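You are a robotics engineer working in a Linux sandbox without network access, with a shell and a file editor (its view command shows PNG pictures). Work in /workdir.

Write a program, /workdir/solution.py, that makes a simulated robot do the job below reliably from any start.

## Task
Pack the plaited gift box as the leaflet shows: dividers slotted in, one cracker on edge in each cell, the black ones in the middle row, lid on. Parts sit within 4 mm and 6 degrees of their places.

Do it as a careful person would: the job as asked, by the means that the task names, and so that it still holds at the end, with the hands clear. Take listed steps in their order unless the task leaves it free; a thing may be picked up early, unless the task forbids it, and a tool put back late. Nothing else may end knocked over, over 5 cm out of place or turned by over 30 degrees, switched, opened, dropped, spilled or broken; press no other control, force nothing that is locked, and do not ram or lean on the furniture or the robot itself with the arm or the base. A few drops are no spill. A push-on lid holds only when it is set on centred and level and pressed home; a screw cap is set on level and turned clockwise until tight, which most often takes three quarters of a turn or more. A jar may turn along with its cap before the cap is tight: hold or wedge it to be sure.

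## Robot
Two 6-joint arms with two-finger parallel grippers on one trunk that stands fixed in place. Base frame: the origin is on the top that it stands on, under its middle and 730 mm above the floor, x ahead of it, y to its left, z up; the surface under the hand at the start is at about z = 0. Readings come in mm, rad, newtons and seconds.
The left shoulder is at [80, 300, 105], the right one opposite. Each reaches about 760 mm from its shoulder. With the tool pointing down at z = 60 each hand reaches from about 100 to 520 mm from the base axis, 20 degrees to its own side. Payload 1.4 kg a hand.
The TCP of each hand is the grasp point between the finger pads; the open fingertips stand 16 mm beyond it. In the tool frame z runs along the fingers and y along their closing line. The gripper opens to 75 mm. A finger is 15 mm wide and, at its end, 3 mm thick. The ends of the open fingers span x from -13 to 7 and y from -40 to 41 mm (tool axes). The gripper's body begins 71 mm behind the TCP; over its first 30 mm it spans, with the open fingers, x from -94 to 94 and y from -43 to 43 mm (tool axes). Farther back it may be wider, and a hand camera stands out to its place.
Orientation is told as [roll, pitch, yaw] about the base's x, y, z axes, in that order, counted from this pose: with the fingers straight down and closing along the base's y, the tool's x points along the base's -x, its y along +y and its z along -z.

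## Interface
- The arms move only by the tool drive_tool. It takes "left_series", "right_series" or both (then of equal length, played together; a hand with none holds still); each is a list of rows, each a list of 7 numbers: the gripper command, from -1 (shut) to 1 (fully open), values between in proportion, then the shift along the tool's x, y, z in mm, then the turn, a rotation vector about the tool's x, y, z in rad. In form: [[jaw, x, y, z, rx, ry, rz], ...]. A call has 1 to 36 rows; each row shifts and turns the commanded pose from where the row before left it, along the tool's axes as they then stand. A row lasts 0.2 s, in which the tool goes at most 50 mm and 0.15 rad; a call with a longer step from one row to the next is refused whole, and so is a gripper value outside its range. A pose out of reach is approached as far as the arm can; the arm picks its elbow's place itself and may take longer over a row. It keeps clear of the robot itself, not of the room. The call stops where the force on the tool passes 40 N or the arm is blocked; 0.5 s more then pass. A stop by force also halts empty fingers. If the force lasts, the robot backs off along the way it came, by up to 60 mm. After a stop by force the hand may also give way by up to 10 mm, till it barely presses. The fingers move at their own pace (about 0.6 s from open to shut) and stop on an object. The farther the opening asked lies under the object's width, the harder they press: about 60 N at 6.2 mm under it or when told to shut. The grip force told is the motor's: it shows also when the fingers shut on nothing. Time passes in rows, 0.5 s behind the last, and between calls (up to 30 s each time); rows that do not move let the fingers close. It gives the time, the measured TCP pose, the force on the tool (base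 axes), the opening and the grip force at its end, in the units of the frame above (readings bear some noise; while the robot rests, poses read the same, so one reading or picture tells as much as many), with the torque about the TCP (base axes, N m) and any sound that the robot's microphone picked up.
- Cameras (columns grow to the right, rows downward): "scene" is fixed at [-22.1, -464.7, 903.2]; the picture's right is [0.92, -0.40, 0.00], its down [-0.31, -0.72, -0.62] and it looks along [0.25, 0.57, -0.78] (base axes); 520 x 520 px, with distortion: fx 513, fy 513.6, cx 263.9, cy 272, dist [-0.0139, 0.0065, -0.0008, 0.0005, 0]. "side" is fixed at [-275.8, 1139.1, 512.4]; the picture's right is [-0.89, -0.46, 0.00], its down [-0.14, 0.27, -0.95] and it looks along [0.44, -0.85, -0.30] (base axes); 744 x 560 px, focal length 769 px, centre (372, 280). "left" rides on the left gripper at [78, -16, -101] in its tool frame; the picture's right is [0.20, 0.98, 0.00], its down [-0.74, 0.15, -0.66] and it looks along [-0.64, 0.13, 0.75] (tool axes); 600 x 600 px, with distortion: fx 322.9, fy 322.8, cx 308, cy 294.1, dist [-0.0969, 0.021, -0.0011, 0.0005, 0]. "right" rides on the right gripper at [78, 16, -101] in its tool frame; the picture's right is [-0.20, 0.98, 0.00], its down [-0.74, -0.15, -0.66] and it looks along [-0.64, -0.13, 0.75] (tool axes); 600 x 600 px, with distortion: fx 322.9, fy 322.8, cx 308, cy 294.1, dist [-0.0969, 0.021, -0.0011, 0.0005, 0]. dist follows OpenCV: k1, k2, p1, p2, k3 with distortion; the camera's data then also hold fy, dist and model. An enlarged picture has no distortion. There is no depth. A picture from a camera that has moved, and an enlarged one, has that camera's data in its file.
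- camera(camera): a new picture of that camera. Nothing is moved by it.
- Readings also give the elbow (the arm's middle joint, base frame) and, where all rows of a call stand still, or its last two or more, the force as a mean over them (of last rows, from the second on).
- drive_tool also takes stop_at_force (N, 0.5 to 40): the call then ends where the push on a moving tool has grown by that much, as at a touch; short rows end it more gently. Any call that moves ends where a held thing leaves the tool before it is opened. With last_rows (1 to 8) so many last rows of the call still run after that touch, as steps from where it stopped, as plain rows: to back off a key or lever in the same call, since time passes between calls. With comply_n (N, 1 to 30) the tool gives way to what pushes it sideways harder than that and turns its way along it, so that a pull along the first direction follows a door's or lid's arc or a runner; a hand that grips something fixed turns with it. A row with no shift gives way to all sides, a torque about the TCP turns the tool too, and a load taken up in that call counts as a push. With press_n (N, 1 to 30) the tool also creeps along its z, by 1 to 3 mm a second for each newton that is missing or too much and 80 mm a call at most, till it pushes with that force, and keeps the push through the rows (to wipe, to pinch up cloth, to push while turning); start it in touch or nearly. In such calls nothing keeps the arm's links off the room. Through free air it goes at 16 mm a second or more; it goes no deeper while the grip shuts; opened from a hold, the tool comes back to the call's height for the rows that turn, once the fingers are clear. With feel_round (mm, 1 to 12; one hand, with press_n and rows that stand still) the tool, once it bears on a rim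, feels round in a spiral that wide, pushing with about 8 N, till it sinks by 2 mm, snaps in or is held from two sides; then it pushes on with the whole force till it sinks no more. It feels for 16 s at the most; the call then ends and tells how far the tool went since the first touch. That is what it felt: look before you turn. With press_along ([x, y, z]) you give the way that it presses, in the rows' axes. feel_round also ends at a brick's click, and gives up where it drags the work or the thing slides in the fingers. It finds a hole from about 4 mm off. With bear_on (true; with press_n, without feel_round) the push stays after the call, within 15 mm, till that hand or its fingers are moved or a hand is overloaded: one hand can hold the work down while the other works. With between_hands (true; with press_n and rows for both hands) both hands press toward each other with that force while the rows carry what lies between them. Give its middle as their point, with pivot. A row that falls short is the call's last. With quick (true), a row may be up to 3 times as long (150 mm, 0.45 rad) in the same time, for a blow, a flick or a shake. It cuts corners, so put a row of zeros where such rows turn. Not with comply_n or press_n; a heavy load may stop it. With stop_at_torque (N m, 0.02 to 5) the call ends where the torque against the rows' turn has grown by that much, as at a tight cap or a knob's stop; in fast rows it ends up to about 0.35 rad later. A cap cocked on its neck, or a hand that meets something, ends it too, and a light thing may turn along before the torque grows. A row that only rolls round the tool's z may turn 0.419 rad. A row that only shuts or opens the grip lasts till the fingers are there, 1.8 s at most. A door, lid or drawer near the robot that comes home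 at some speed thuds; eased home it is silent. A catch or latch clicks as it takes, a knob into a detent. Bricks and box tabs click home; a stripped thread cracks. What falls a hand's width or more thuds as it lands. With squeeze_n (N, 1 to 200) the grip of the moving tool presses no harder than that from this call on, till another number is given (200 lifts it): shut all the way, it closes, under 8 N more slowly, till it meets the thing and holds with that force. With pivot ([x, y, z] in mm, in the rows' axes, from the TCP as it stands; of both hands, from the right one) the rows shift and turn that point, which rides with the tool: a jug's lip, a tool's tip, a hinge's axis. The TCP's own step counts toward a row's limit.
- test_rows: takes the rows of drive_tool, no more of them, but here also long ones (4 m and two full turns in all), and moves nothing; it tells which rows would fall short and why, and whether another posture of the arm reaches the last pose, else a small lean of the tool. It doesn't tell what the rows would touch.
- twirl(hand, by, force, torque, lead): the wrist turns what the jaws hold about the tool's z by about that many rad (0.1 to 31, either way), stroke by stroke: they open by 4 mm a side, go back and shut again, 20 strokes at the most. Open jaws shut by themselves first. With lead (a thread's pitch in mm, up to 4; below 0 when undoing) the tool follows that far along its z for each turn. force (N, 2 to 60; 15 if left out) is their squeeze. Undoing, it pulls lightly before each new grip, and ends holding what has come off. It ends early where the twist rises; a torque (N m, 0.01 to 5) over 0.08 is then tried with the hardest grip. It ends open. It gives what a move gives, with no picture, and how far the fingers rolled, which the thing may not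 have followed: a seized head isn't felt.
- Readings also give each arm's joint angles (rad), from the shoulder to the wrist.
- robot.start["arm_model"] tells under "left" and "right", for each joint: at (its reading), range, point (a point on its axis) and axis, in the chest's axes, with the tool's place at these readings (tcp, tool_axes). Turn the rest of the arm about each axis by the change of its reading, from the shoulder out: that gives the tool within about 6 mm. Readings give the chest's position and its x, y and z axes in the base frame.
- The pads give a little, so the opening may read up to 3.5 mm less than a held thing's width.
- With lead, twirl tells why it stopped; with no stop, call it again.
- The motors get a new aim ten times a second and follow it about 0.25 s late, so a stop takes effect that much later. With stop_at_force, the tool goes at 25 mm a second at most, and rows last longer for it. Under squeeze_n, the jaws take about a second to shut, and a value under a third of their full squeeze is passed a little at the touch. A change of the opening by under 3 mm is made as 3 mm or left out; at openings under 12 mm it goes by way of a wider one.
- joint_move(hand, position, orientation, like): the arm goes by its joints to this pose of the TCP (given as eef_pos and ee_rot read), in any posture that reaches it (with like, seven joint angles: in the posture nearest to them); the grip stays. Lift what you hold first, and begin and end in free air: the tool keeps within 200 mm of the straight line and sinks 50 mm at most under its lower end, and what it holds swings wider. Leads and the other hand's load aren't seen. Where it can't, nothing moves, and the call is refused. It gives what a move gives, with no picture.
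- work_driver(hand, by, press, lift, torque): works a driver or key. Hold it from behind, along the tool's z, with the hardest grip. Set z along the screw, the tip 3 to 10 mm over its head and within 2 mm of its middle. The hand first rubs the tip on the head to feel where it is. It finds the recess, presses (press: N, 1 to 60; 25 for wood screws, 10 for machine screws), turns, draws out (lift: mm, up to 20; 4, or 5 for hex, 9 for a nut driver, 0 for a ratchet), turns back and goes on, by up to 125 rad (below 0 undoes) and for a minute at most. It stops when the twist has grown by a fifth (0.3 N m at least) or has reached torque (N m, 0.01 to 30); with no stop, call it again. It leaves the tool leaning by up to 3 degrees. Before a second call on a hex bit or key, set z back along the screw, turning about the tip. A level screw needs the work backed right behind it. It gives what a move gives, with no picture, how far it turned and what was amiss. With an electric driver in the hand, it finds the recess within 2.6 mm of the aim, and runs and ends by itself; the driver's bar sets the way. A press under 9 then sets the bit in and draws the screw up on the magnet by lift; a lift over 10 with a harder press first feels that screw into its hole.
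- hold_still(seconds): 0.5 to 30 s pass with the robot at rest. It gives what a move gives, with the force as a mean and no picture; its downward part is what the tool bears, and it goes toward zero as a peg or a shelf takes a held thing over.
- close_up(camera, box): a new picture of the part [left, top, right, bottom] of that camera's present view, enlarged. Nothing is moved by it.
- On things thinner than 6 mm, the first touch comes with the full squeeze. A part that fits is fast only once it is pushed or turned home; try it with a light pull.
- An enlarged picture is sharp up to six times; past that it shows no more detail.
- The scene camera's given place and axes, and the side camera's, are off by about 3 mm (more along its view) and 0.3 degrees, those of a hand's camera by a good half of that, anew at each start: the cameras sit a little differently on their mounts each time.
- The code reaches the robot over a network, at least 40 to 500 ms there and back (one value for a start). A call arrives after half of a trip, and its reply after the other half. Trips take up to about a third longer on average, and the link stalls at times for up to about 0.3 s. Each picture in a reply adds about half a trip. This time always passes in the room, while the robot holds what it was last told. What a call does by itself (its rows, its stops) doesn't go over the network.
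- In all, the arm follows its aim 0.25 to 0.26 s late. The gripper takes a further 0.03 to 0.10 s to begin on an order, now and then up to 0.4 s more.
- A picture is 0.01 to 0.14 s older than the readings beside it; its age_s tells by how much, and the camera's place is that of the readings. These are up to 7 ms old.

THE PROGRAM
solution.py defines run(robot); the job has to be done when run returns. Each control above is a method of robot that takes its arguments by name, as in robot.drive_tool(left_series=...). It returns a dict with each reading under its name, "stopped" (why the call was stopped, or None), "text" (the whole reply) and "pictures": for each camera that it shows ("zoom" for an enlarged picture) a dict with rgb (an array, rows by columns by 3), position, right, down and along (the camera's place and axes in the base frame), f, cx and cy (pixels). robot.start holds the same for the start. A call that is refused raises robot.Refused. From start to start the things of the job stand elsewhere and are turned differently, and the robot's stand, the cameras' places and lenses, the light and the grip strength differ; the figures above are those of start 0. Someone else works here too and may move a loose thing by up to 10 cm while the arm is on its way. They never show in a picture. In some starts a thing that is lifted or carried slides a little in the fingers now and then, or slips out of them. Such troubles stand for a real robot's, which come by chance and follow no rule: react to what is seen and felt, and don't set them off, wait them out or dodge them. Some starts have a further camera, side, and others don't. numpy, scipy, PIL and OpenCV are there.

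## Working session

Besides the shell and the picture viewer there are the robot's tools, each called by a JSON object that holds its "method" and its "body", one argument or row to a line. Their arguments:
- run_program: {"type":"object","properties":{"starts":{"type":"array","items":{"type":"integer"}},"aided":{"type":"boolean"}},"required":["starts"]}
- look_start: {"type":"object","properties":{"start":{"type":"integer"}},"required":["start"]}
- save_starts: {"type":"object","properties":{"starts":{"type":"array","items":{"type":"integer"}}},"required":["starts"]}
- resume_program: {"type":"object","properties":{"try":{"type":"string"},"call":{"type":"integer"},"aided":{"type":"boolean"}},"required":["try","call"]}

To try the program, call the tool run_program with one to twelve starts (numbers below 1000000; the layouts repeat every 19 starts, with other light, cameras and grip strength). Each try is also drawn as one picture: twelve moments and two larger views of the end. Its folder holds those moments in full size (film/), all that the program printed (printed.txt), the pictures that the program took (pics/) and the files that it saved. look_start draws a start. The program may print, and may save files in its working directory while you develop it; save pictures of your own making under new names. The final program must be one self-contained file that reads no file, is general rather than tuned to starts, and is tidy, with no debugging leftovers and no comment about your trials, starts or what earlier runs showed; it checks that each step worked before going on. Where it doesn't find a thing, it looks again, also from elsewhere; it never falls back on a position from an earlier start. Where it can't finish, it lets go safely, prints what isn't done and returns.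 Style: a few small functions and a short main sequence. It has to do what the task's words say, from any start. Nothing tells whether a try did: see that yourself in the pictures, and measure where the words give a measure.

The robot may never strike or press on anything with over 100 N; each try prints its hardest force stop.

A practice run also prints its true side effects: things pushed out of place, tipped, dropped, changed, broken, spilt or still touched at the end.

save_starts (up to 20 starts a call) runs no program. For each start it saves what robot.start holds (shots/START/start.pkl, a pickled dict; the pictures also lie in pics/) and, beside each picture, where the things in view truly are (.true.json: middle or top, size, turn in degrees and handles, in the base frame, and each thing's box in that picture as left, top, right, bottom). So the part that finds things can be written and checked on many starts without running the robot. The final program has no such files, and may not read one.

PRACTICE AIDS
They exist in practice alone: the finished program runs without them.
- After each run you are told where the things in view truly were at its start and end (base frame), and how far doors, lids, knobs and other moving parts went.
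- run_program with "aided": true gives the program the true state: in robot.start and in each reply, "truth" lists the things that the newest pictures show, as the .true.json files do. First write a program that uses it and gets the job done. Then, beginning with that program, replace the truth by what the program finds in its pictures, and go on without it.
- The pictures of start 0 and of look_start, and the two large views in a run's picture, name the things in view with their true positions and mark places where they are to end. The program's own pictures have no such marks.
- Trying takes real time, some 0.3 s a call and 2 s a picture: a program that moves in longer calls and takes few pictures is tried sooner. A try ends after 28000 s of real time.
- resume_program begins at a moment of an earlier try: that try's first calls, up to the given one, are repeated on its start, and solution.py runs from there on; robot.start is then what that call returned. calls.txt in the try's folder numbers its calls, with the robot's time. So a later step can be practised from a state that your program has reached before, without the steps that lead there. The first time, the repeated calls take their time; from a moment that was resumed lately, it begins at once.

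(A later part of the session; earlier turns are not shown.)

```bash
cd /workdir/dev; cat p4_arm.py p5_plan.py
```

```text
# ---------------------------------------------------------------- arms

JOINT_RANGE = np.array([(-2.5, -1.53, 0.3, -1.53, 0.04, -2.05), (2.5, 2.05, 3.05, 1.53, 3.10, 2.05)])
UPPER_ARM, FOREARM, ELBOW_BEND, WRIST, TOOL_REACH = 264.0, 252.3, 1.811, 74.0, np.array([-44, 0, -166.3])
FINGER_CUTS = [cuboid((-7.6, 4.9), (0.4, 3.2), [16]), cuboid((-31.3, 4.9), (1.7, 8), [-10.7]),
               cuboid((-52.9, 5.4), (2.8, 17.6), [-35]), cuboid((-90, 10), (0, 28), [-62])]
PALM, CAMERA = cuboid((-100, 16), (-62, 62), (-130, -60)), cuboid((16, 100), (-40, 40), (-130, -78))
HAND_POINTS = np.vstack([cuboid((-95, -44, 12), (-45, 0, 45), (-65, -110)), cuboid((45, 90), (-16, 16), [-105]), [(0, 0, 0)]])
FINGERTIPS = cuboid((-8, 5), (-20, 20), [16])
POSTS = np.vstack([cuboid([60], (-300, 300), (20, 60, 100)), cuboid([-10], [0], range(0, 300, 40))])
TRAVEL_HEIGHT = 95
FOLDED, STRETCHED = (-0.4, 2.0, 0.4, np.pi / 2, 0), (0.7, 1.0, 0.3, np.pi / 2, 0)


def fingers(opening):
    """Both fingers in three lengths each, from the tips back."""
    return [(np.vstack(cuts) + (0, opening / 2, 0)) * (1, side, 1) for cuts in zip(FINGER_CUTS, FINGER_CUTS[1:]) for side in (-1, 1)]


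@functools.lru_cache
def hand(*openings):
    """The room that a hand takes up while its fingers go through these openings."""
    return Shape(painted('grey', [*np.concatenate([fingers(opening) for opening in openings], axis=1), PALM, CAMERA]))


class Arm:
    """One arm. Its poses are true ones: the readings plus the error that its camera last measured."""

    def __init__(self, robot, side):
        self.robot, self.side, self.base = robot, side, np.array([60, 300 if side == 'left' else -300, 105.0])
        self.read(robot.start)
        self.mount = self.given_mount = inv(self.reading) @ camera_pose(robot.start['pictures'][side])
        self.error, self.jaw, self.parked, self.mount_errors = np.eye(4), 1.0, False, []
        self.partner = self.part = self.hold = None

    def read(self, reply):
        turn = Rotation.from_euler('xyz', reply[self.side + '_ee_rot']).as_rotvec()
        self.reading = frame(reply[self.side + '_eef_pos'], turn) @ DOWN
        self.opening, self.squeeze = reply[self.side + '_opening'], reply[self.side + '_grasp_force']
        note(self, reply=reply)

    def corrected(self, pose, error):
        return frame(pose[:3, 3]) @ error @ frame(-pose[:3, 3]) @ pose

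    def pose(self):
        return self.corrected(self.reading, self.error)

    def to_reading(self, pose):
        return self.corrected(pose, frame(-self.error[:3, 3], -turn_of(self.error)))

    def correct(self, motion):
        """Takes note that the hand truly is at motion @ pose."""
        true, read = motion @ self.pose(), self.reading
        self.error = frame(true[:3, 3] - read[:3, 3], turn_of(true @ inv(read)))

    def grips(self):
        """Whether something is between the fingers; a slack grip is read a second time."""
        if self.opening > 0.8 and self.squeeze < 0.8:
            self.read(self.robot.hold_still(seconds=1.5))
            note('SLACK', self.opening, self.squeeze)
        return self.opening > 0.8 and self.squeeze > 0.8

    def links(self, q):
        """Poses of the shoulder, elbow, wrist and tool at these joint angles."""
        shoulder = upright(self.base, q[0]) @ frame((20, 0, 0), (0, q[1], 0))
        elbow = shoulder @ frame((0, 0, UPPER_ARM), (0, q[2] - ELBOW_BEND, 0))
        wrist = elbow @ frame((FOREARM, 0, 0), (0, q[3] + ELBOW_BEND - np.pi, 0))
        roll = wrist @ frame((0, 0, -WRIST), (q[4] - np.pi / 2, 0, 0)) @ upright((0, 0, 0), q[5])
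        return shoulder, elbow, wrist, roll @ frame(TOOL_REACH) @ DOWN

    def joints(self, reading):
        """Joint angles for a reading; the farther it lies beyond the arm's reach, the farther the elbow is outside its range."""
        centre = mapped(reading, TOOL_REACH) - self.base
        swivel = np.arctan2(centre[1], centre[0])
        axes = upright((0, 0, 0), -swivel) @ reading @ DOWN
        pitch = np.arctan2(axes[0, 2], axes[2, 2])
        out, up = norm(centre[:2]) - 20 + WRIST * np.sin(pitch), centre[2] + WRIST * np.cos(pitch)
        span = np.hypot(out, up)
        a, b = (np.arccos(np.clip((p * p + span * span - r * r) / (2 * p * span), -1, 1))
                for p, r in ((UPPER_ARM, FOREARM), (FOREARM, UPPER_ARM)))
        shoulder, elbow = np.arctan2(out, up) - a, a + b + ELBOW_BEND - np.pi / 2 - max(span - UPPER_ARM - FOREARM, 0) / 100
        return np.array([swivel, shoulder, elbow, pitch + np.pi - shoulder - elbow,
                         np.arccos(np.clip(axes[1, 2], -1, 1)), np.arctan2(axes[1, 0], axes[1, 1])])

    def margin(self, pose):
        """How far the joints stay from their ends at this pose, and the hand from the robot's own parts."""
        reading = self.to_reading(pose)
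        q = self.joints(reading)
        upper_arm = np.linspace(*(link[:3, 3] for link in self.links(q)[:2]), 8)
        distance = norm(mapped(reading, HAND_POINTS)[:, None] - np.vstack([POSTS, upper_arm]), axis=2).min()
        return min((q - JOINT_RANGE[0]).min(), (JOINT_RANGE[1] - q).min(), (distance - 65) / 150)

    def skeleton(self, pose):
        """Points along the arm and round the hand at this pose."""
        reading = self.to_reading(pose)
        spots = [link[:3, 3] for link in self.links(self.joints(reading))[:3]] + [mapped(reading, TOOL_REACH)]
        return np.vstack([*np.linspace(spots[:-1], spots[1:], 8), mapped(reading, HAND_POINTS)])

    def lowest(self, pose):
        """How far the fingertips and what they hold are over the table with the hand at this pose."""
        load = FINGERTIPS if self.hold is None else np.vstack([FINGERTIPS, mapped(self.hold, self.part.shape.corners)])
        return mapped(pose, load)[:, 2].min()

    def aloft(self, pose):
        """The pose with its load at travel height, leant outward as far as the wrist needs for that."""
        x, y = pose[:2, 3] - self.base[:2]
        poses = [self.corrected(pose, frame(turn=np.array([y, -x, 0]) * lean / np.hypot(x, y))) for lean in np.arange(0, 0.8, 0.05)]
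        poses = [above(leant, max(0, TRAVEL_HEIGHT - self.lowest(leant))) for leant in poses]
        return max(poses, key=lambda high: min(self.margin(high), 0.06))

    def tips(self, pose, colour='grey'):
        return Thing('fingers', Shape(painted(colour, fingers(self.opening)[:4])), pose)

    def hand_solids(self):
        return [mapped(self.pose(), solid + grown) for solid in (*fingers(self.opening), PALM) for grown in ((1, -1.5, 1), (1, 1.5, 1))]

    def arm_solids(self):
        spots = [self.base - (0, 0, 70)] + [link[:3, 3] for link in self.links(self.joints(self.reading))]
        spots[-1] = mapped(self.reading, (-44, 0, -90))
        cube = slab(36, 36, (-36, 36))
        return [np.vstack([a + cube, b + cube]) for a, b in zip(spots, spots[1:])] + self.hand_solids()

    def drive(self, rows, **options):
        """Plays rows of shifts and turns, as far as they go, and notices if either hand loses its part."""
        rows = [[self.jaw, *map(float, row)] for row in rows]
        for first in range(0, len(rows), 36):
            reply = self.robot.drive_tool(**{self.side + '_series': rows[first:first + 36]}, **options)
            for arm in (self, self.partner):
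                arm.read(reply)
                if arm.hold is not None and not arm.grips():
                    arm.hold = None
                    raise Slipped(arm.pose()[:3, 3])
            if reply['stopped']:
                break

    def follow(self, readings, stride):
        rows, last = [], self.reading
        for reading in readings:
            change, last = inv(last) @ reading, reading
            shift, turn = change[:3, 3], turn_of(change)
            count = int(max(norm(shift) / stride, norm(turn) / 0.13)) + 1
            rows += [np.r_[shift @ frame(turn=turn * i / count)[:3, :3], turn] / count for i in range(count)]
        self.drive(rows)

    def line(self, pose, stride=12):
        self.follow([self.to_reading(pose)], stride)

    def shift(self, way, stride=4):
        """Moves the hand's aim by this much, wherever the hand has got to."""
        self.line(frame(way) @ self.pose(), stride)

    def touch_down(self):
        """Creeps straight down till the hand bears lightly on something."""
        self.drive(np.zeros((12, 6)), press_n=2, press_along=list(-self.pose()[2, :3]))

    def arc(self, *postures):
        """Readings along the way through these postures, with all joints turning evenly unless the load hangs low."""
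        for start, end in zip(postures, postures[1:]):
            for share in np.linspace(0, 1, int(abs(end - start).max() / 0.09) + 2)[1:]:
                reading = self.links(start + (end - start) * share)[-1]
                pose = self.corrected(reading, self.error)
                yield self.to_reading(self.aloft(pose)) if self.lowest(pose) < TRAVEL_HEIGHT - 8 else reading

    def folded(self, swivel):
        """The folded posture at this swivel, but on the arm's own side while the other arm is at work."""
        return np.r_[swivel if self.partner.parked or swivel * self.base[1] > 0 else 0, FOLDED]

    def swing(self, end, fold):
        """Goes up and, clear of all things, to a posture: folded on the way if asked to, or else if it is held up.

        Tells whether it has got there.
        """
        self.parked = False
        for fold in (fold, True):
            high = self.to_reading(self.aloft(self.pose()))
            start = self.joints(high)
            self.follow([high, *self.arc(start, *[self.folded(start[0]), self.folded(end[0])] * fold, end)], 40)
            if norm((self.reading - self.links(end)[-1])[:3, 3]) < 50:
                return True
            self.shift((0, 0, 40), stride=12)
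        return False

    def travel(self, pose):
        """Goes to a place over this pose; tells whether the hand has got there."""
        return self.swing(self.joints(self.to_reading(self.aloft(pose))), self.parked)

    def park(self):
        """Turns the arm outward and stretches it there, out of the way and out of view."""
        self.parked = self.parked or self.swing(np.r_[2.4 * np.sign(self.base[1]), STRETCHED], True)

    def set_jaws(self, width):
        self.jaw = float(np.clip(width / 37.5 - 1, -1, 1))
        self.drive(np.zeros((1, 6)))

    def let_go(self, width):
        self.hold = None
        self.set_jaws(width)

    def ease_to(self, width):
        """Shuts to this width, ending in the fingers' shortest and gentlest strokes: asked for a little less, they go just 3 mm."""
        strokes = int(np.clip((self.opening - width) // 3 - 1, 1, 3))
        self.set_jaws(width + 3 * strokes)
        for _ in range(strokes):
            self.set_jaws(self.opening - 2.4)

    def pinch(self, width):
        """Shuts lightly on a brittle thing: again and again, each time 1 mm farther, till the fingers bear on it."""
        wide = self.opening
        for aim in np.arange(min(width + 4.1, 68.1), width - 6, -1):
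            self.ease_to(aim)
            if self.squeeze > (3.3 if self.opening < width + 0.5 else 7):
                return
            self.set_jaws(wide)

    def look(self, points=None):
        """A view from the hand camera, enlarged round the given points. Both hands are masked, but for the other's holding tips."""
        box = (0, 0, 600, 600)
        if points is not None:
            lens = self.robot.start['pictures'][self.side]
            seen = mapped(inv(self.pose() @ self.mount), points)
            pixels = (seen[:, :2] / np.maximum(seen[:, 2:], 1) * lens['f'] + (lens['cx'], lens['cy'])).clip(0, 600)
            half = np.clip(np.ptp(pixels, axis=0).max() / 2 + 20, 100, 300)
            middle = ((pixels.min(0) + pixels.max(0)) / 2).clip(half, 600 - half)
            box = (*(middle - half), *(middle + half))
        view = View(self.robot.close_up(camera=self.side, box=[int(edge) for edge in box])['pictures']['zoom'])
        self.reading = view.pose @ inv(self.given_mount)
        if self.hold is None:
            self.find_fingers(view)
        view.pose = self.pose() @ self.mount
        view.hide(self.hand_solids() + self.partner.hand_solids()[0 if self.partner.hold is None else 8:])
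        return view

    def find_fingers(self, view):
        """Learns from the empty fingers in the view how the camera truly sits on the hand."""
        view.pose = self.given_mount
        for colour in ('grey', 'dark'):
            motion, score = fit(view, [self.tips(np.eye(4), colour)], [], np.eye(4), np.repeat([2, 0.002], 3), tries=3, blur=2.5)
            self.mount_errors.append((score, *motion[:3, 3]))
        errors = np.array(self.mount_errors)
        self.mount = frame(-np.median(errors[errors[:, 0] >= 0.7 * errors[:, 0].max(), 1:], axis=0)) @ self.given_mount




# ---------------------------------------------------------------- the job

ROUGH, FINE = np.array([8, 8, 8, 0.04, 0.04, 0.04]), np.array([3, 3, 3, 0.015, 0.015, 0.015])
IN_JIG = np.array([1.5, 1.5, 0.2, 0.002, 0.002, 0.01])
IN_HOLDER = np.array([2.5, 0.7, 0.2, 0.01, 0.002, 0.005])
IN_HAND = np.array([2, 0.8, 2, 0.002, 0.02, 0.002])
ASTRAY = np.array([8, 0.3, 6, 0, 0.08, 0])
LENGTHWISE = np.array([15, 1, 2, 0.005, 0.02, 0.005])
IN_PLACE = np.array([2, 2, 2, 0.03, 0.01, 0.02])
ON_TABLE = np.array([5, 5, 0.3, 0.002, 0.002, 0.1])
ANYHOW = np.array([5, 5, 5, 0.1, 0.1, 0.1])
IN_SEAT = {'stand': (1.5, 0.6, 0.3, 0.03, 0, 0.02), 'box': (2.5, 1.5, 0.3, 0.001, 0, 0.02), 'block': (10, 0.4, 0.3, 0.03, 0, 0.005)}
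LEAST_SCORE = {'box': 0.2, 'lid': 0.3, 'block': 0.24, 'stand': 0.2, 'fingers': 0.12}
# Stances of a watching hand: turns round the box, distances, and heights with tilts.
AT_CORNER = ((0.6, 0.45, -0.45, 0.3, -0.3), (220, 240, 260), ((150, 0.6), (160, 0.4), (130, 0.7)))
AT_END = ((0, 0.2, -0.2, 0.4), (200, 225, 250), ((215, 0.3), (195, 0.4), (170, 0.5)))
ARM_ERROR, BERTH, ATTEMPTS = 14, 15, 8


def corners(group):
    return np.vstack([thing.corners() for thing in group])


def sliding(pose, shift, turn):
    """The ways in which a thing at this pose can slide and turn on the table, as rows in its own axes."""
    return np.kron(np.eye(2), pose[:3, :3]) * np.c_[[shift, shift, 0, 0, 0, turn]]


def cloud(things, spot, reach):
    points = np.vstack([mapped(thing.pose, thing.shape.cloud) for thing in things])
    return points[norm(points - spot, axis=1) < reach]


def clearance(shape, pose, points):
    """How far a shape at this pose stays from the points and from the table, which it may just touch."""
    local = np.float32(mapped(inv(pose), points).T)
    return min(mapped(pose, shape.corners)[:, 2].min() + 3,
               *((planes[:, :3] @ local + planes[:, 3:]).max(0).min(initial=99) for planes, _ in shape.parts))


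def backed(grip, distance):
    return frame(grip.back * distance) @ grip.pose


def way_round(arm, part, goal, grasp):
    """The better of a part's two ways round in its place, with the hand at this pose on it, and the joints' room then."""
    heights = (0, HANDLING[part.name].entry + 20)
    return max(((goal @ way, min(arm.margin(above(goal @ way, height) @ grasp) for height in heights)) for way in BOTH_WAYS),
               key=lambda choice: choice[1])


# A way to take a part: its merit, the joints' room at the goal, the part's spin, the grip, and whether the part can be
# packed so or has to change hands first.
Option = collections.namedtuple('Option', 'merit room spin grip packs')


def options(arm, part, goal, obstacles, berth):
    """The ways in which the arm may take a part, keeping its hand this berth from the obstacles if it can.

    A cracker that stands is best not spun, for it would roll in its cell.
    """
    handling, points = HANDLING[part.name], cloud(obstacles, part.middle(), 200)
    for grip in handling.grips:
        room = way_round(arm, part, goal, grip.pose)[1]
        packs = grip.packs and room > -0.1
        for spin in handling.spins:
            clear = np.inf
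            for distance in (-3 if grip.packs else 5, 35):
                if clear > -6:
                    clear = min(clear, clearance(hand(grip.opening, grip.width), part.pose @ spin @ backed(grip, distance), points))
            if clear > -6:
                merit = grip.merit + 3 * packs + 1.5 * min(clear / berth, 1) + 0.7 * min(clear, 0) - (spin[2, 2] < 1) * part.pose[2, 2]
                yield Option(merit, room if packs else 1, spin, grip, packs)


def rate(arm, pose, option, distance):
    """An option's merit with the part at this pose: the more room for the joints and the steeper the way in, the better."""
    pose = pose @ option.spin
    room = min(option.room, *(arm.margin(pose @ backed(option.grip, back)) for back in (0, distance)))
    return option.merit + 10 * min(room, 0.15) + room / 2 - 20 * (room < -0.1) + 3 * pose[2, :3] @ option.grip.back


def plan(arms, part, goal, obstacles, berth, attempt):
    """The best arm and option; with each further attempt more is left to chance."""
    random = np.random.default_rng(attempt)
    merit, arm, option = max(((rate(arm, part.pose, option, 33) - 0.1 * arm.parked + 0.06 * attempt * random.normal(), arm, option)
                              for arm in arms for option in options(arm, part, goal, obstacles, berth)),
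                             key=lambda choice: choice[0], default=(-99, None, None))
    if merit < -8:
        raise Trouble('no hand can get at it')
    return arm, option


def meeting(giver, taker, part, goal):
    """A pose of the giver's hand in the air from which the other hand can take the part."""
    aloft = frame((0, 0, 500))
    ways = sorted(options(taker, Thing(part.name, part.shape, aloft @ giver.hold), goal,
                          [Thing('hand', hand(round(giver.opening)), aloft)], BERTH), key=lambda option: -option.merit)
    ways = [option for option in ways if option.merit > ways[0].merit - 0.6]
    random, choices = np.random.default_rng(0), []
    for pose in scatter((310, 0, 230), (80, 110, 40), 12000):
        wrist = mapped(pose, TOOL_REACH)
        if ways and wrist[2] > 170 and (wrist - pose[:3, 3])[1] * np.sign(giver.base[1]) > 40 and (room := giver.margin(pose)) > 0.12:
            choices += [(rate(taker, pose @ giver.hold, ways[index], 90) + 3 * min(room, 0.3), pose)
                        for index in random.integers(len(ways), size=10)]
    if not choices:
        raise Trouble('it cannot change hands')
    return max(choices, key=lambda choice: choice[0])[1]


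def vacancy(arm, part, box, things):
    """A pose of the hand at which its part rests on a free piece of the table."""
    points = cloud(things, box.middle(), 600)
    spot = max(cuboid(range(170, 451, 20), box.pose[1, 3] + np.arange(-240, 241, 20), [0]),
               key=lambda spot: norm((points - spot)[:, :2], axis=1).min() - 2 * max(abs(norm(spot - arm.base) - 325), 125))
    poses = [upright(spot, yaw) @ frame(turn=(0, -tilt, 0)) @ DOWN for yaw in np.arange(12) * np.pi / 6 for tilt in np.arange(-0.3, 0.61, 0.1)]
    poses = [above(pose, -arm.lowest(pose)) for pose in poses]
    return max(poses, key=lambda pose: 100 * min(arm.margin(pose), 0.1) + min(clearance(part.shape, pose @ arm.hold, points), 5)
               - mapped(pose @ arm.hold, part.shape.middle)[2] / 4)


def lookout(arm, box, stances, busy):
    """A pose on the arm's own side of the box for watching it: at the first stance that is in reach and clear of the
    other arm at its busy poses."""
    others = np.vstack([arm.partner.skeleton(pose) for pose in busy])
    poses = [upright(box.pose[:3, 3], (turn - np.pi / 2) * np.sign(arm.base[1])) @ frame((-distance, 0, height), (0, -tilt, 0)) @ DOWN
             for turn, distance, (height, tilt) in itertools.product(*stances)]
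    return max(poses, key=lambda pose: min(arm.margin(pose), 0.08, (norm(arm.skeleton(pose)[:, None] - others, axis=2).min() - 80) / 250))


def viewpoints(arm, spot, distance):
    """Three poses from which the hand's camera sees a spot, from sides as unlike as the arm can reach."""
    poses = [upright(spot, yaw) @ frame(turn=(roll, pitch, 0)) @ DOWN @ frame((0, 0, -distance))
             for yaw in np.arange(12) * np.pi / 6 for roll in (-0.45, 0, 0.45) for pitch in (-0.6, -0.3, 0, 0.3)]
    rooms = np.array([min(arm.margin(pose), 0.08, (EASELS - mapped(pose, HAND_POINTS)[:, 0].max()) / 150) for pose in poses])
    poses = [pose for pose, room in zip(poses, rooms) if room >= np.sort(rooms)[-6]]
    eyes = np.array([(pose @ arm.mount)[:3, 3] for pose in poses])
    chosen = [eyes[:, 2].argmax()]
    for _ in range(2):
        chosen.append(norm(eyes[:, None] - eyes[chosen], axis=2).min(1).argmax())
    return [poses[index] for index in chosen]


def descent(part, goal, eye):
    """The poses through which a part is steered down: till it has entered its place, a cracker to the floor."""
    if part.name == 'lid':
        x, y = np.sign(mapped(inv(goal), eye.pose()[:3, 3])[:2])
        return [goal @ frame((x * out, y * out, height), (-0.075 * y * slant, 0.05 * x * slant, 0)) for height, out, slant in LID_WAY]
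    heights = HANDLING[part.name].entry + np.array([28, 21, 15, 10, 6, 2, -2, -6, -10])
    return [above(goal, height) for height in (*heights, *((27, 20, 14, 8, 3, -1) if part.name in CRACKER else ()))]


def whole_view(robot, arms, camera):
    """A fixed camera's view, put together from its four enlarged quarters."""
    rows, columns = (size // 2 for size in robot.start['pictures'][camera]['rgb'].shape[:2])
    quarters = [[robot.close_up(camera=camera, box=[x, y, x + columns, y + rows])['pictures']['zoom']
                 for x in (0, columns)] for y in (0, rows)]
    view = View({**quarters[0][0], 'rgb': np.vstack([np.hstack([part['rgb'] for part in row]) for row in quarters])})
    view.hide([solid for arm in arms for solid in arm.arm_solids()])
    return view


def outlooks(robot, arms):
    """Views of the table, one after the other, from ever other places."""
    for arm in arms:
        arm.park()
    yield whole_view(robot, arms, 'scene')
    if 'side' in robot.start['pictures']:
        yield whole_view(robot, arms, 'side')
    for arm in arms:
        for turn in (-np.pi / 2, np.pi / 2):
            arm.travel(upright((300, arm.base[1], 210), turn) @ frame(turn=(0, -0.4, 0)) @ DOWN)
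            yield arm.look()
        arm.park()
```

```bash
cd /workdir/dev; cat p6_job.py
```

```text
class Finder:
    """Knows where the things are, and keeps that up to date by looking."""

    def __init__(self, robot):
        self.robot, self.arms = robot, [Arm(robot, 'left'), Arm(robot, 'right')]
        self.arms[0].partner, self.arms[1].partner = self.arms[::-1]
        self.things, self.box = [], None

    def family(self, holder):
        return [holder] + [thing for thing in self.things if thing.holder is holder is not thing]

    def rest(self, group):
        return [thing for thing in self.things if thing not in group]

    def missing(self):
        return [name for name, (count, _) in SOUGHT.items() for _ in range(count - sum(t.name == name for t in self.things))]

    def survey(self):
        """Finds the block, the stands, the box and the lid."""
        for view in outlooks(self.robot, self.arms):
            centres = [centre for centre in cuboid((210, 410), range(-700, 701, 200), [0])
                       if view.shows(view.pixels(centre + slab(60, 60, [0]))).any()]
            for name in dict.fromkeys(self.missing()):
                view.hide([corners(self.family(thing)) for thing in self.things if thing.holder is thing])
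                groups = [[Thing(*part[:2], frame((0, *part[2:]))) for part in parts] for parts in SOUGHT[name][1]]
                for score, group in sorted((place for group in groups for place in scan(view, group, centres)), key=lambda place: -place[0]):
                    if score > 0.32 and name in self.missing() and all(norm((group[0].pose - t.pose)[:2, 3]) > 70 for t in self.things):
                        for thing in group:
                            thing.holder = group[0]
                        self.things += group
            if not self.missing():
                self.box = next(thing for thing in self.things if thing.name == 'box')
                return
        raise Hopeless('not found: ' + ', '.join(self.missing()))

    def seek(self, holder):
        """Finds a holder that has been moved on the table; tells whether it could."""
        group = self.family(holder)
        for view in outlooks(self.robot, self.arms):
            score, found = max(scan(view, group, holder.pose[:3, 3] + slab(70, 70, [0]), self.rest(group)), key=lambda place: place[0])
            if score > 0.32:
                for thing, there in zip(group, found):
                    thing.pose = there.pose
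                return True
        return False

    def register(self, arm, view, group, spread, least=0.15):
        """Learns from where a group shows in the view where the hand truly is; tells whether it shows."""
        motion, score = fit(view, group, self.rest(group), frame(view.pose[:3, 3]), spread, tries=5 if spread is ROUGH else 2)
        if score > least:
            arm.correct(inv(motion))
            view.pose = inv(motion) @ view.pose
        return score > least

    def sight(self, arm, holder, spread=FINE):
        """An enlarged view of a holder and its parts, from which the hand learns where it truly is.

        If the hand may be far off, a whole view comes first, and what is too much for an arm's error is put down to the holder.
        """
        group, least = self.family(holder), LEAST_SCORE[holder.name]
        if spread is ROUGH:
            if not self.register(arm, arm.look(), group, spread, least):
                raise Lost(holder)
            if holder is not self.box:
                error = arm.error[:3, 3] * (1, 1, 0)
                motion = frame(error * (ARM_ERROR / max(norm(error), ARM_ERROR) - 1))
                arm.correct(motion)
                for thing in group:
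                    thing.pose = motion @ thing.pose
        view = arm.look(corners(group))
        if not self.register(arm, view, group, spread, 0.7 * least):
            raise Lost(holder)
        return view

    def match(self, view, part, pivot, spread, tries=1):
        """The pose of a divider or the lid at which its edges fit the view best, and the score of that."""
        motion, score = fit(view, [part], self.rest([part]), pivot, spread, tries)
        return motion @ part.pose, score

    def home(self, arm, part, spread=FINE):
        """A view from which the hand learns where it is to a part: by the part's holder, or by the loose part itself."""
        if part.holder.name in LEAST_SCORE:
            return self.sight(arm, part.holder, spread)
        view, others = arm.look(), self.rest([part])
        self.register(arm, view, others, spread)
        if part.name in CRACKER:
            pose, score = hunt([evidence(view, part, others)], part.shape, [part.pose], sliding(part.pose, spread[0], 0))
        else:
            pose, score = self.match(view, part, frame(part.middle()), ON_TABLE * spread[0] / 5)
        note('HOME', round(score, 2), perr(pose, part.pose))
        if score < 0.1:
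            raise Lost(part)
        part.pose = pose
        return view

    def inspect(self, arm, part, spot, distance):
        """Views of a spot from three sides; where something known stands near a part, they are enlarged round both."""
        arm.partner.park()
        others, views = self.rest([part]), []
        near = [thing for thing in others if thing.holder and len(cloud(self.family(thing.holder)[:1], part.middle(), 70))]
        for pose in viewpoints(arm, spot, distance):
            arm.travel(pose)
            arm.set_jaws(75)
            views.append(arm.look())
            self.register(arm, views[-1], others, ROUGH)
            if near:
                views[-1] = arm.look(corners([*near, part]))
                self.register(arm, views[-1], near, FINE)
        return views

    def seats(self, part):
        """The free places in which a holder would keep the part upright, with their holders."""
        seats = [(holder.pose @ place, holder) for kind, name, place in SEATS if name == part.name
                 for holder in self.things if holder.name == kind]
        return [(seat, holder) for seat, holder in seats
                if all(norm(mapped(seat, part.shape.middle) - thing.middle()) > 12 for thing in self.rest([part]) if thing.name in HANDLING)]

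    def identify(self, part, views, spot, reach):
        """Takes a part to be where the views show it best within reach of a spot: in a seat, on the table or anyhow.

        Tells whether they show it at all.
        """
        shape, others, close = part.shape, self.rest([part]), np.max(reach) < 50
        clues = [evidence(view, part, others) for view in views]
        obstacles = cloud(others, spot, np.ptp(shape.corners) / 2 + 35) if close else ()
        seeds = scatter(spot, reach, 5000 if close else 30000) @ frame(-shape.middle)
        kinds = [(seeds, np.diag(np.repeat([10, 0.33], 3)), obstacles, part, 0)]
        kinds += [([levelled(seed) @ rest for seed in seeds[::3]], sliding(rest, 10, 0.3), obstacles, part, 0.08) for rest in RESTS[part.name]]
        kinds += [([seat], np.diag(IN_SEAT[holder.name]), (), holder, 0.08) for seat, holder in self.seats(part)
                  if (abs(mapped(seat, shape.middle) - spot) < reach + 20).all()]
        finds = [(*hunt(clues, shape, *kind), holder, bonus) for *kind, holder, bonus in kinds]
        part.pose, score, part.holder, bonus = max(finds, key=lambda find: find[1] + find[3])
        if part.name in CRACKER:
            part.pose = part.pose @ frame(turn=(0, np.arctan2(part.pose[2, 0], part.pose[2, 2]), 0))
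        note(found(part, finds, clues, self))
        return score + bonus > 0.15

    def sharpen(self, part, views):
        """Fits a loose divider's or lid's edges to the views, either way up; tells whether they show."""
        middle, finds = frame(part.shape.middle), []
        spread = ON_TABLE if abs(part.pose[2, :3]).max() > 0.9999 else ANYHOW
        for part.pose in (part.pose, part.pose @ middle @ frame(turn=(np.pi, 0, 0)) @ inv(middle)):
            scores = []
            for view, share in zip(views * 2, np.geomspace(1.5, 0.3, 6)):
                part.pose, score = self.match(view, part, frame(part.middle()), spread * share)
                scores.append(score)
            finds.append((part.pose, sum(scores[3:])))
        part.pose, score = max(finds, key=lambda find: find[1])
        note('SHARP', [round(float(find[1]), 2) for find in finds], part.middle(), part.pose[2, :3], compare(part, self.box))
        return score > 0.5

    def examine(self, arm, part):
        """Looks closely at a part, and learns how it lies and in what; tells whether it is there."""
        views = self.inspect(arm, part, part.middle(), 130)
        return self.identify(part, views, part.middle(), 30) and (part.holder is not part or part.name in CRACKER or self.sharpen(part, views))

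    def handier(self, spot):
        return min(self.arms, key=lambda arm: abs(norm(spot - arm.base) - 340) + 40 * arm.parked)

    def searches(self, part, spot):
        """Views, with the middle and the reach of what to search in them: round a spot, then all over the table."""
        yield self.inspect(self.handier(spot), part, spot, 200), spot, np.array([220, 220, 40])
        for view in outlooks(self.robot, self.arms):
            yield [view], TABLE_MIDDLE, TABLE_REACH

    def locate(self, part, spot):
        """Finds a part that has got away near this spot, passing over what only looks like it."""
        part.pose, part.holder = NOWHERE, part
        for views, middle, reach in self.searches(part, np.r_[spot[:2], 30]):
            for _ in range(3):
                seen, guess = self.identify(part, views, middle, reach), part.corners()
                if seen and self.examine(self.handier(part.middle()), part):
                    return
                part.pose, part.holder = NOWHERE, part
                if not seen:
                    break
                for view in views:
                    view.hide([guess])
        raise Hopeless('it is not to be found')


class Packer(Finder):
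    """Moves the parts."""

    def __init__(self, robot):
        super().__init__(robot)
        self.packed, self.packs, self.was_loose = [], False, False

    def carrier(self):
        return next((arm for arm in self.arms if arm.hold is not None), None)

    def hover(self, part, goal, attempt):
        """Brings the best free hand near a part, and chooses its grip anew if it then turns out to lack the reach."""
        giver, arms = self.carrier(), [arm for arm in self.arms if arm.hold is None]
        obstacles = self.rest([part]) + ([Thing('hand', hand(round(giver.opening)), giver.pose())] if giver else [])
        for _ in range(2):
            arm, option = plan(arms, part, goal, obstacles, BERTH if giver else 4, attempt)
            arms, part.pose = [arm], part.pose @ option.spin
            note('==', part.name, arm.side, option.packs, option.grip.pose[:3, 2], option.grip.opening, part.pose[:3, 3], part.pose[:3, :3] @ option.grip.back)
            if not giver:
                arm.partner.park()
            if not arm.travel(part.pose @ backed(option.grip, 90 if giver else 34)):
                raise Trouble('the hand does not get near')
            arm.set_jaws(option.grip.opening)
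            self.home(arm, part, ROUGH)
            if giver or min(arm.margin(part.pose @ backed(option.grip, back)) for back in (0, 34)) > 0.03:
                break
        return arm, option

    def approach(self, arm, part, grip):
        """Homes in on a part till it lies between the open fingers."""
        on_table = arm.lowest(part.pose @ grip.pose) < 2
        for distance in (70, 50, 34, 27, 21, 13, 6, 0)[0 if self.carrier() else 2:7 if on_table else 8]:
            aim = part.pose @ backed(grip, distance)
            arm.line(aim)
            view = self.home(arm, part)
            if distance < 21 and norm((arm.pose() - aim)[:3, 3]) > 8:
                raise Trouble('the hand is held up')
            if distance == 21 and part.name in DIVIDERS and part.holder is not part:
                pose, score = self.match(view, part, part.pose, IN_HOLDER)
                part.pose = pose if score > 0.35 else part.pose
        for _ in range(3):
            aside = (inv(arm.pose()) @ part.pose @ backed(grip, distance))[1, 3]
            if abs(aside) < 0.9:
                break
            arm.shift(arm.pose()[:3, 1] * aside)
            self.home(arm, part)
        if on_table:
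            arm.touch_down()
            arm.correct(frame((0, 0, -arm.lowest(arm.pose()))))

    def grasp(self, arm, part, grip):
        """Shuts the fingers on a part, lightly if it is brittle or taken by its edges."""
        off = (inv(arm.pose()) @ part.pose @ grip.pose)[:3, 3]
        note('GRIP', perr(arm.pose(), part.pose @ grip.pose), 'mount', (arm.given_mount - arm.mount)[:3, 3], len(arm.mount_errors))
        if abs(off[1]) > 2.5 or norm(off) > 7.5:
            raise Trouble('the hand does not get there')
        if part.name in CRACKER:
            arm.pinch(grip.width)
        elif grip.width > 40:
            arm.ease_to(grip.width - 2)
        else:
            arm.set_jaws(0)
        if not arm.grips():
            raise Trouble('the fingers shut on nothing')
        if arm.opening > grip.width + 1.8:
            raise Trouble('the fingers shut on something else')
        off = inv(arm.pose()) @ part.pose @ grip.pose
        arm.part, arm.hold = part, frame(off[:3, 3] * (1, 0, 1), turn_of(off) * (0, 1, 0)) @ inv(grip.pose)

    def pick(self, part, goal, attempt):
        """Takes a part from where it lies, or from the other hand."""
        giver, (arm, option) = self.carrier(), self.hover(part, goal, attempt)
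        try:
            self.approach(arm, part, option.grip)
            self.grasp(arm, part, option.grip)
        except Trouble:
            arm.set_jaws(option.grip.opening)
            arm.shift(part.pose[:3, :3] @ option.grip.back * 40, stride=8)
            raise
        part.holder, self.packs, self.was_loose = None, option.packs, part.holder.name not in SOUGHT
        if giver:
            giver.let_go(giver.opening + 14)
            giver.shift(giver.pose()[:3, 2] * -70, stride=10)
            giver.park()
        else:
            arm.shift((0, 0, 35), stride=8)

    def fetch(self, part, goal, attempt):
        """Gets a part into a hand that can pack it, by way of the other hand if need be."""
        if not self.carrier():
            self.pick(part, goal, attempt)
        for _ in range(2):
            if self.packs:
                break
            giver = self.carrier()
            giver.travel(meeting(giver, giver.partner, part, goal))
            part.pose, part.holder = giver.pose() @ giver.hold, giver.tips(giver.pose())
            self.pick(part, goal, attempt)
        if not self.packs:
            raise Trouble('no hand can bring it to its place')

    def post(self, eye, stance):
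        """Brings a free hand to a pose from which it watches the box."""
        eye.travel(stance)
        eye.set_jaws(75)
        self.sight(eye, self.box, ROUGH)

    def side_view(self, eye, part):
        view = eye.look(corners([self.box, part]))
        view.hide(eye.partner.hand_solids())
        view.pose = inv(fit(view, [self.box], self.rest([self.box]), self.box.pose, IN_JIG)[0]) @ view.pose
        return view

    def gauge(self, arm, part):
        """Holds a part across the box, where the other hand's camera sees its face and so how it lies between the fingers."""
        eye, grasp = arm.partner, inv(arm.hold)
        pose = arm.aloft(way_round(arm, part, self.box.pose @ ACROSS, grasp)[0] @ grasp)
        stance = lookout(eye, self.box, AT_END, [pose])
        if eye.margin(stance) > 0 and arm.travel(pose):
            self.post(eye, stance)
            self.watch(arm, arm, part, ROUGH)
            view = self.side_view(eye, part)
            note(gauged(view, part, self))
            part.pose = hunt([evidence(view, part, self.rest([part]))], part.shape, [part.pose], np.diag(ASTRAY))[0]
            if part.name in DIVIDERS:
                part.pose = self.match(view, part, part.pose @ frame(part.shape.middle), LENGTHWISE, tries=8)[0]
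            note('GAUGE', compare(part, self.box))
            arm.hold = inv(arm.pose()) @ part.pose
            eye.park()

    def watch(self, eye, arm, part, spread=FINE):
        """Looks at the box and at the part in the hand."""
        part.pose = arm.pose() @ arm.hold
        if eye is arm:
            view = self.sight(arm, self.box, spread)
        else:
            view = self.side_view(eye, part)
            arm.correct(fit(view, [part], self.rest([part]), arm.pose(), spread, tries=5 if spread is ROUGH else 2)[0])
        part.pose = arm.pose() @ arm.hold
        note('OPEN', compare(part, self.box))
        if part.name in DIVIDERS:
            pose, score = self.match(view, part, part.pose @ frame(inv(arm.hold)[:3, 3]), IN_HAND)
            if score > 0.25:
                if gap(pose, part.pose, part.shape.corners) > 4:
                    arm.hold = inv(arm.pose()) @ pose
                part.pose = pose

    def lower(self, eye, arm, part, goal, offset):
        """Lowers the part step by step, keeping it lined up; tells whether it has got home."""
        entry = HANDLING[part.name].entry
        for aim in descent(part, goal, eye):
            height = aim[2, 3] - goal[2, 3]
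            aim = aim @ frame((*offset, 0)) if height > entry - 15 else aim
            if part.name in CRACKER:
                aim = above(aim, max(0, RIM - 1 - mapped(aim @ inv(arm.hold), FINGERTIPS)[:, 2].min()))
            arm.line(aim @ inv(part.pose) @ arm.pose(), stride=5)
            self.watch(eye, arm, part)
            note('ERR', round(height), perr(part.pose, aim), compare(part, self.box))
            if 3 < height < entry and part.pose[2, 3] - aim[2, 3] > (3 if height > entry - 5 else 5):
                return False
        if part.name in CRACKER:
            return norm((part.pose - goal)[:2, 3]) < 1.3
        for height in np.linspace(height, -2, round(height / 8) + 2)[1:]:
            arm.shift((0, 0, min(0, height + goal[2, 3] - part.pose[2, 3])))
            self.watch(eye, arm, part)
            note('ERR', round(height), perr(part.pose, goal), compare(part, self.box))
            if part.pose[2, 3] - goal[2, 3] > max(height, 0) + 6:
                return False
        return True

    def place(self, arm, part, goal):
        """Carries a part over its place, lines it up, lowers it home, lets go and looks how it sits."""
        handling, eye, goal = HANDLING[part.name], arm, way_round(arm, part, goal, inv(arm.hold))[0]
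        if part.name == 'lid':
            eye = arm.partner
            self.post(eye, lookout(eye, self.box, AT_CORNER, [above(goal, height) @ inv(arm.hold) for height in (0, 60)]))
        elif self.was_loose:
            self.gauge(arm, part)
        arm.travel(goal @ inv(arm.hold))
        self.watch(eye, arm, part, ROUGH)
        for offset in OFFSETS:
            if self.lower(eye, arm, part, goal, offset):
                break
            note('AGAIN')
            arm.shift((0, 0, goal[2, 3] + handling.entry + 30 - part.pose[2, 3]), stride=6)
            self.watch(eye, arm, part)
        else:
            raise Trouble('it does not go in')
        arm.let_go(handling.release)
        arm.shift((0, 0, 30), stride=6)
        self.check(eye, part, goal)

    def check(self, eye, part, goal):
        """Learns how a part sits that has been let go in its place: by its edges if they tell, else from three sides."""
        part.pose, part.holder = goal, self.box
        if part.name not in CRACKER:
            pose, score = self.match(self.sight(eye, self.box), part, goal, IN_PLACE)
            note('AFTER', round(score, 2), perr(pose, goal), compare(Thing(part.name, part.shape, pose), self.box))
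            if score > 0.15 and norm((pose - goal)[:3, 3]) < 3.2:
                return
        if not self.examine(eye, part):
            raise Lost(part)

    def sits(self, part, goal, slack=1.0):
        off = (mapped(inv(goal), part.middle()) - part.shape.middle) / (2.9, 3.8, 3.5)
        return part.holder is not None and norm(off) < slack and abs(part.pose[:3, 1] @ goal[:3, 1]) > np.cos(0.17)

    def set_down(self, arm):
        """Lays what a hand holds on a free piece of the table."""
        part, others = arm.part, self.rest([arm.part])
        pose = vacancy(arm, part, self.box, others)
        arm.partner.park()
        arm.travel(pose)
        part.pose = arm.pose() @ arm.hold
        self.register(arm, arm.look(), others, ROUGH)
        arm.line(above(pose, 15))
        arm.touch_down()
        part.pose, part.holder = arm.pose() @ arm.hold, part
        arm.let_go(arm.opening + 14)
        arm.shift((0, 0, 40), stride=8)

    def recover(self, part, trouble):
        """Learns anew where things are after something has gone wrong."""
        lost = trouble.args[0] if isinstance(trouble, Lost) else None
        if lost and lost.name in SOUGHT and lost.pose[2, 2] > 0.9999 and lost.pose[2, 3] < 3 and self.seek(lost):
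            return
        if self.carrier():
            self.set_down(self.carrier())
        elif part.holder and part.holder.name in ('stand', 'block'):
            self.seek(part.holder)
        self.locate(part, trouble.args[0] if isinstance(trouble, Slipped) else part.middle())

    def pack(self, name, place):
        """Brings the nearest part of this name to its place, trying anew while it does not sit there."""
        part, trouble = min((thing for thing in self.things if thing.name == name and thing not in self.packed),
                            key=lambda thing: norm(thing.pose[:2, 3] - (self.box.pose @ place)[:2, 3])), None
        for attempt in range(ATTEMPTS):
            try:
                if trouble:
                    self.recover(part, trouble)
                trouble, goal = None, self.box.pose @ place
                if name in CRACKER or not self.sits(part, goal):
                    self.fetch(part, goal, attempt)
                    self.place(self.carrier(), part, goal)
                if self.sits(part, goal, 1.35 if name in CRACKER and not attempt else 1):
                    part.holder = self.box
                    return self.packed.append(part)
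                note(tell(name, 'off', perr(part.pose, goal)[:3], part.holder.name))
            except Trouble as error:
                note(tell(name, error))
                trouble = error
        raise Hopeless(str(trouble or 'it does not sit in its place'))

    def finish(self):
        """Lays down what is still held and takes both arms out of the way."""
        with contextlib.suppress(Slipped):
            if self.carrier():
                self.set_down(self.carrier())
        for arm in self.arms:
            arm.park()


def run(robot):
    note((robot := Spy(robot)) and '')
    packer = Packer(robot)
    try:
        packer.survey()
        note([(t.name, t.pose[:2, 3], round(np.degrees(yaw_of(t.pose)))) for t in packer.things])
        for name, place in STEPS:
            packer.pack(name, place)
    except (Hopeless, robot.Refused) as reason:
        print(f'Stopped: {reason}. Not packed:', ', '.join(name for name, _ in STEPS[len(packer.packed):]))
    packer.finish()
    scene_shot(robot, 'end', packer.box.pose[:3, 3] + (0, 0, 40))
```

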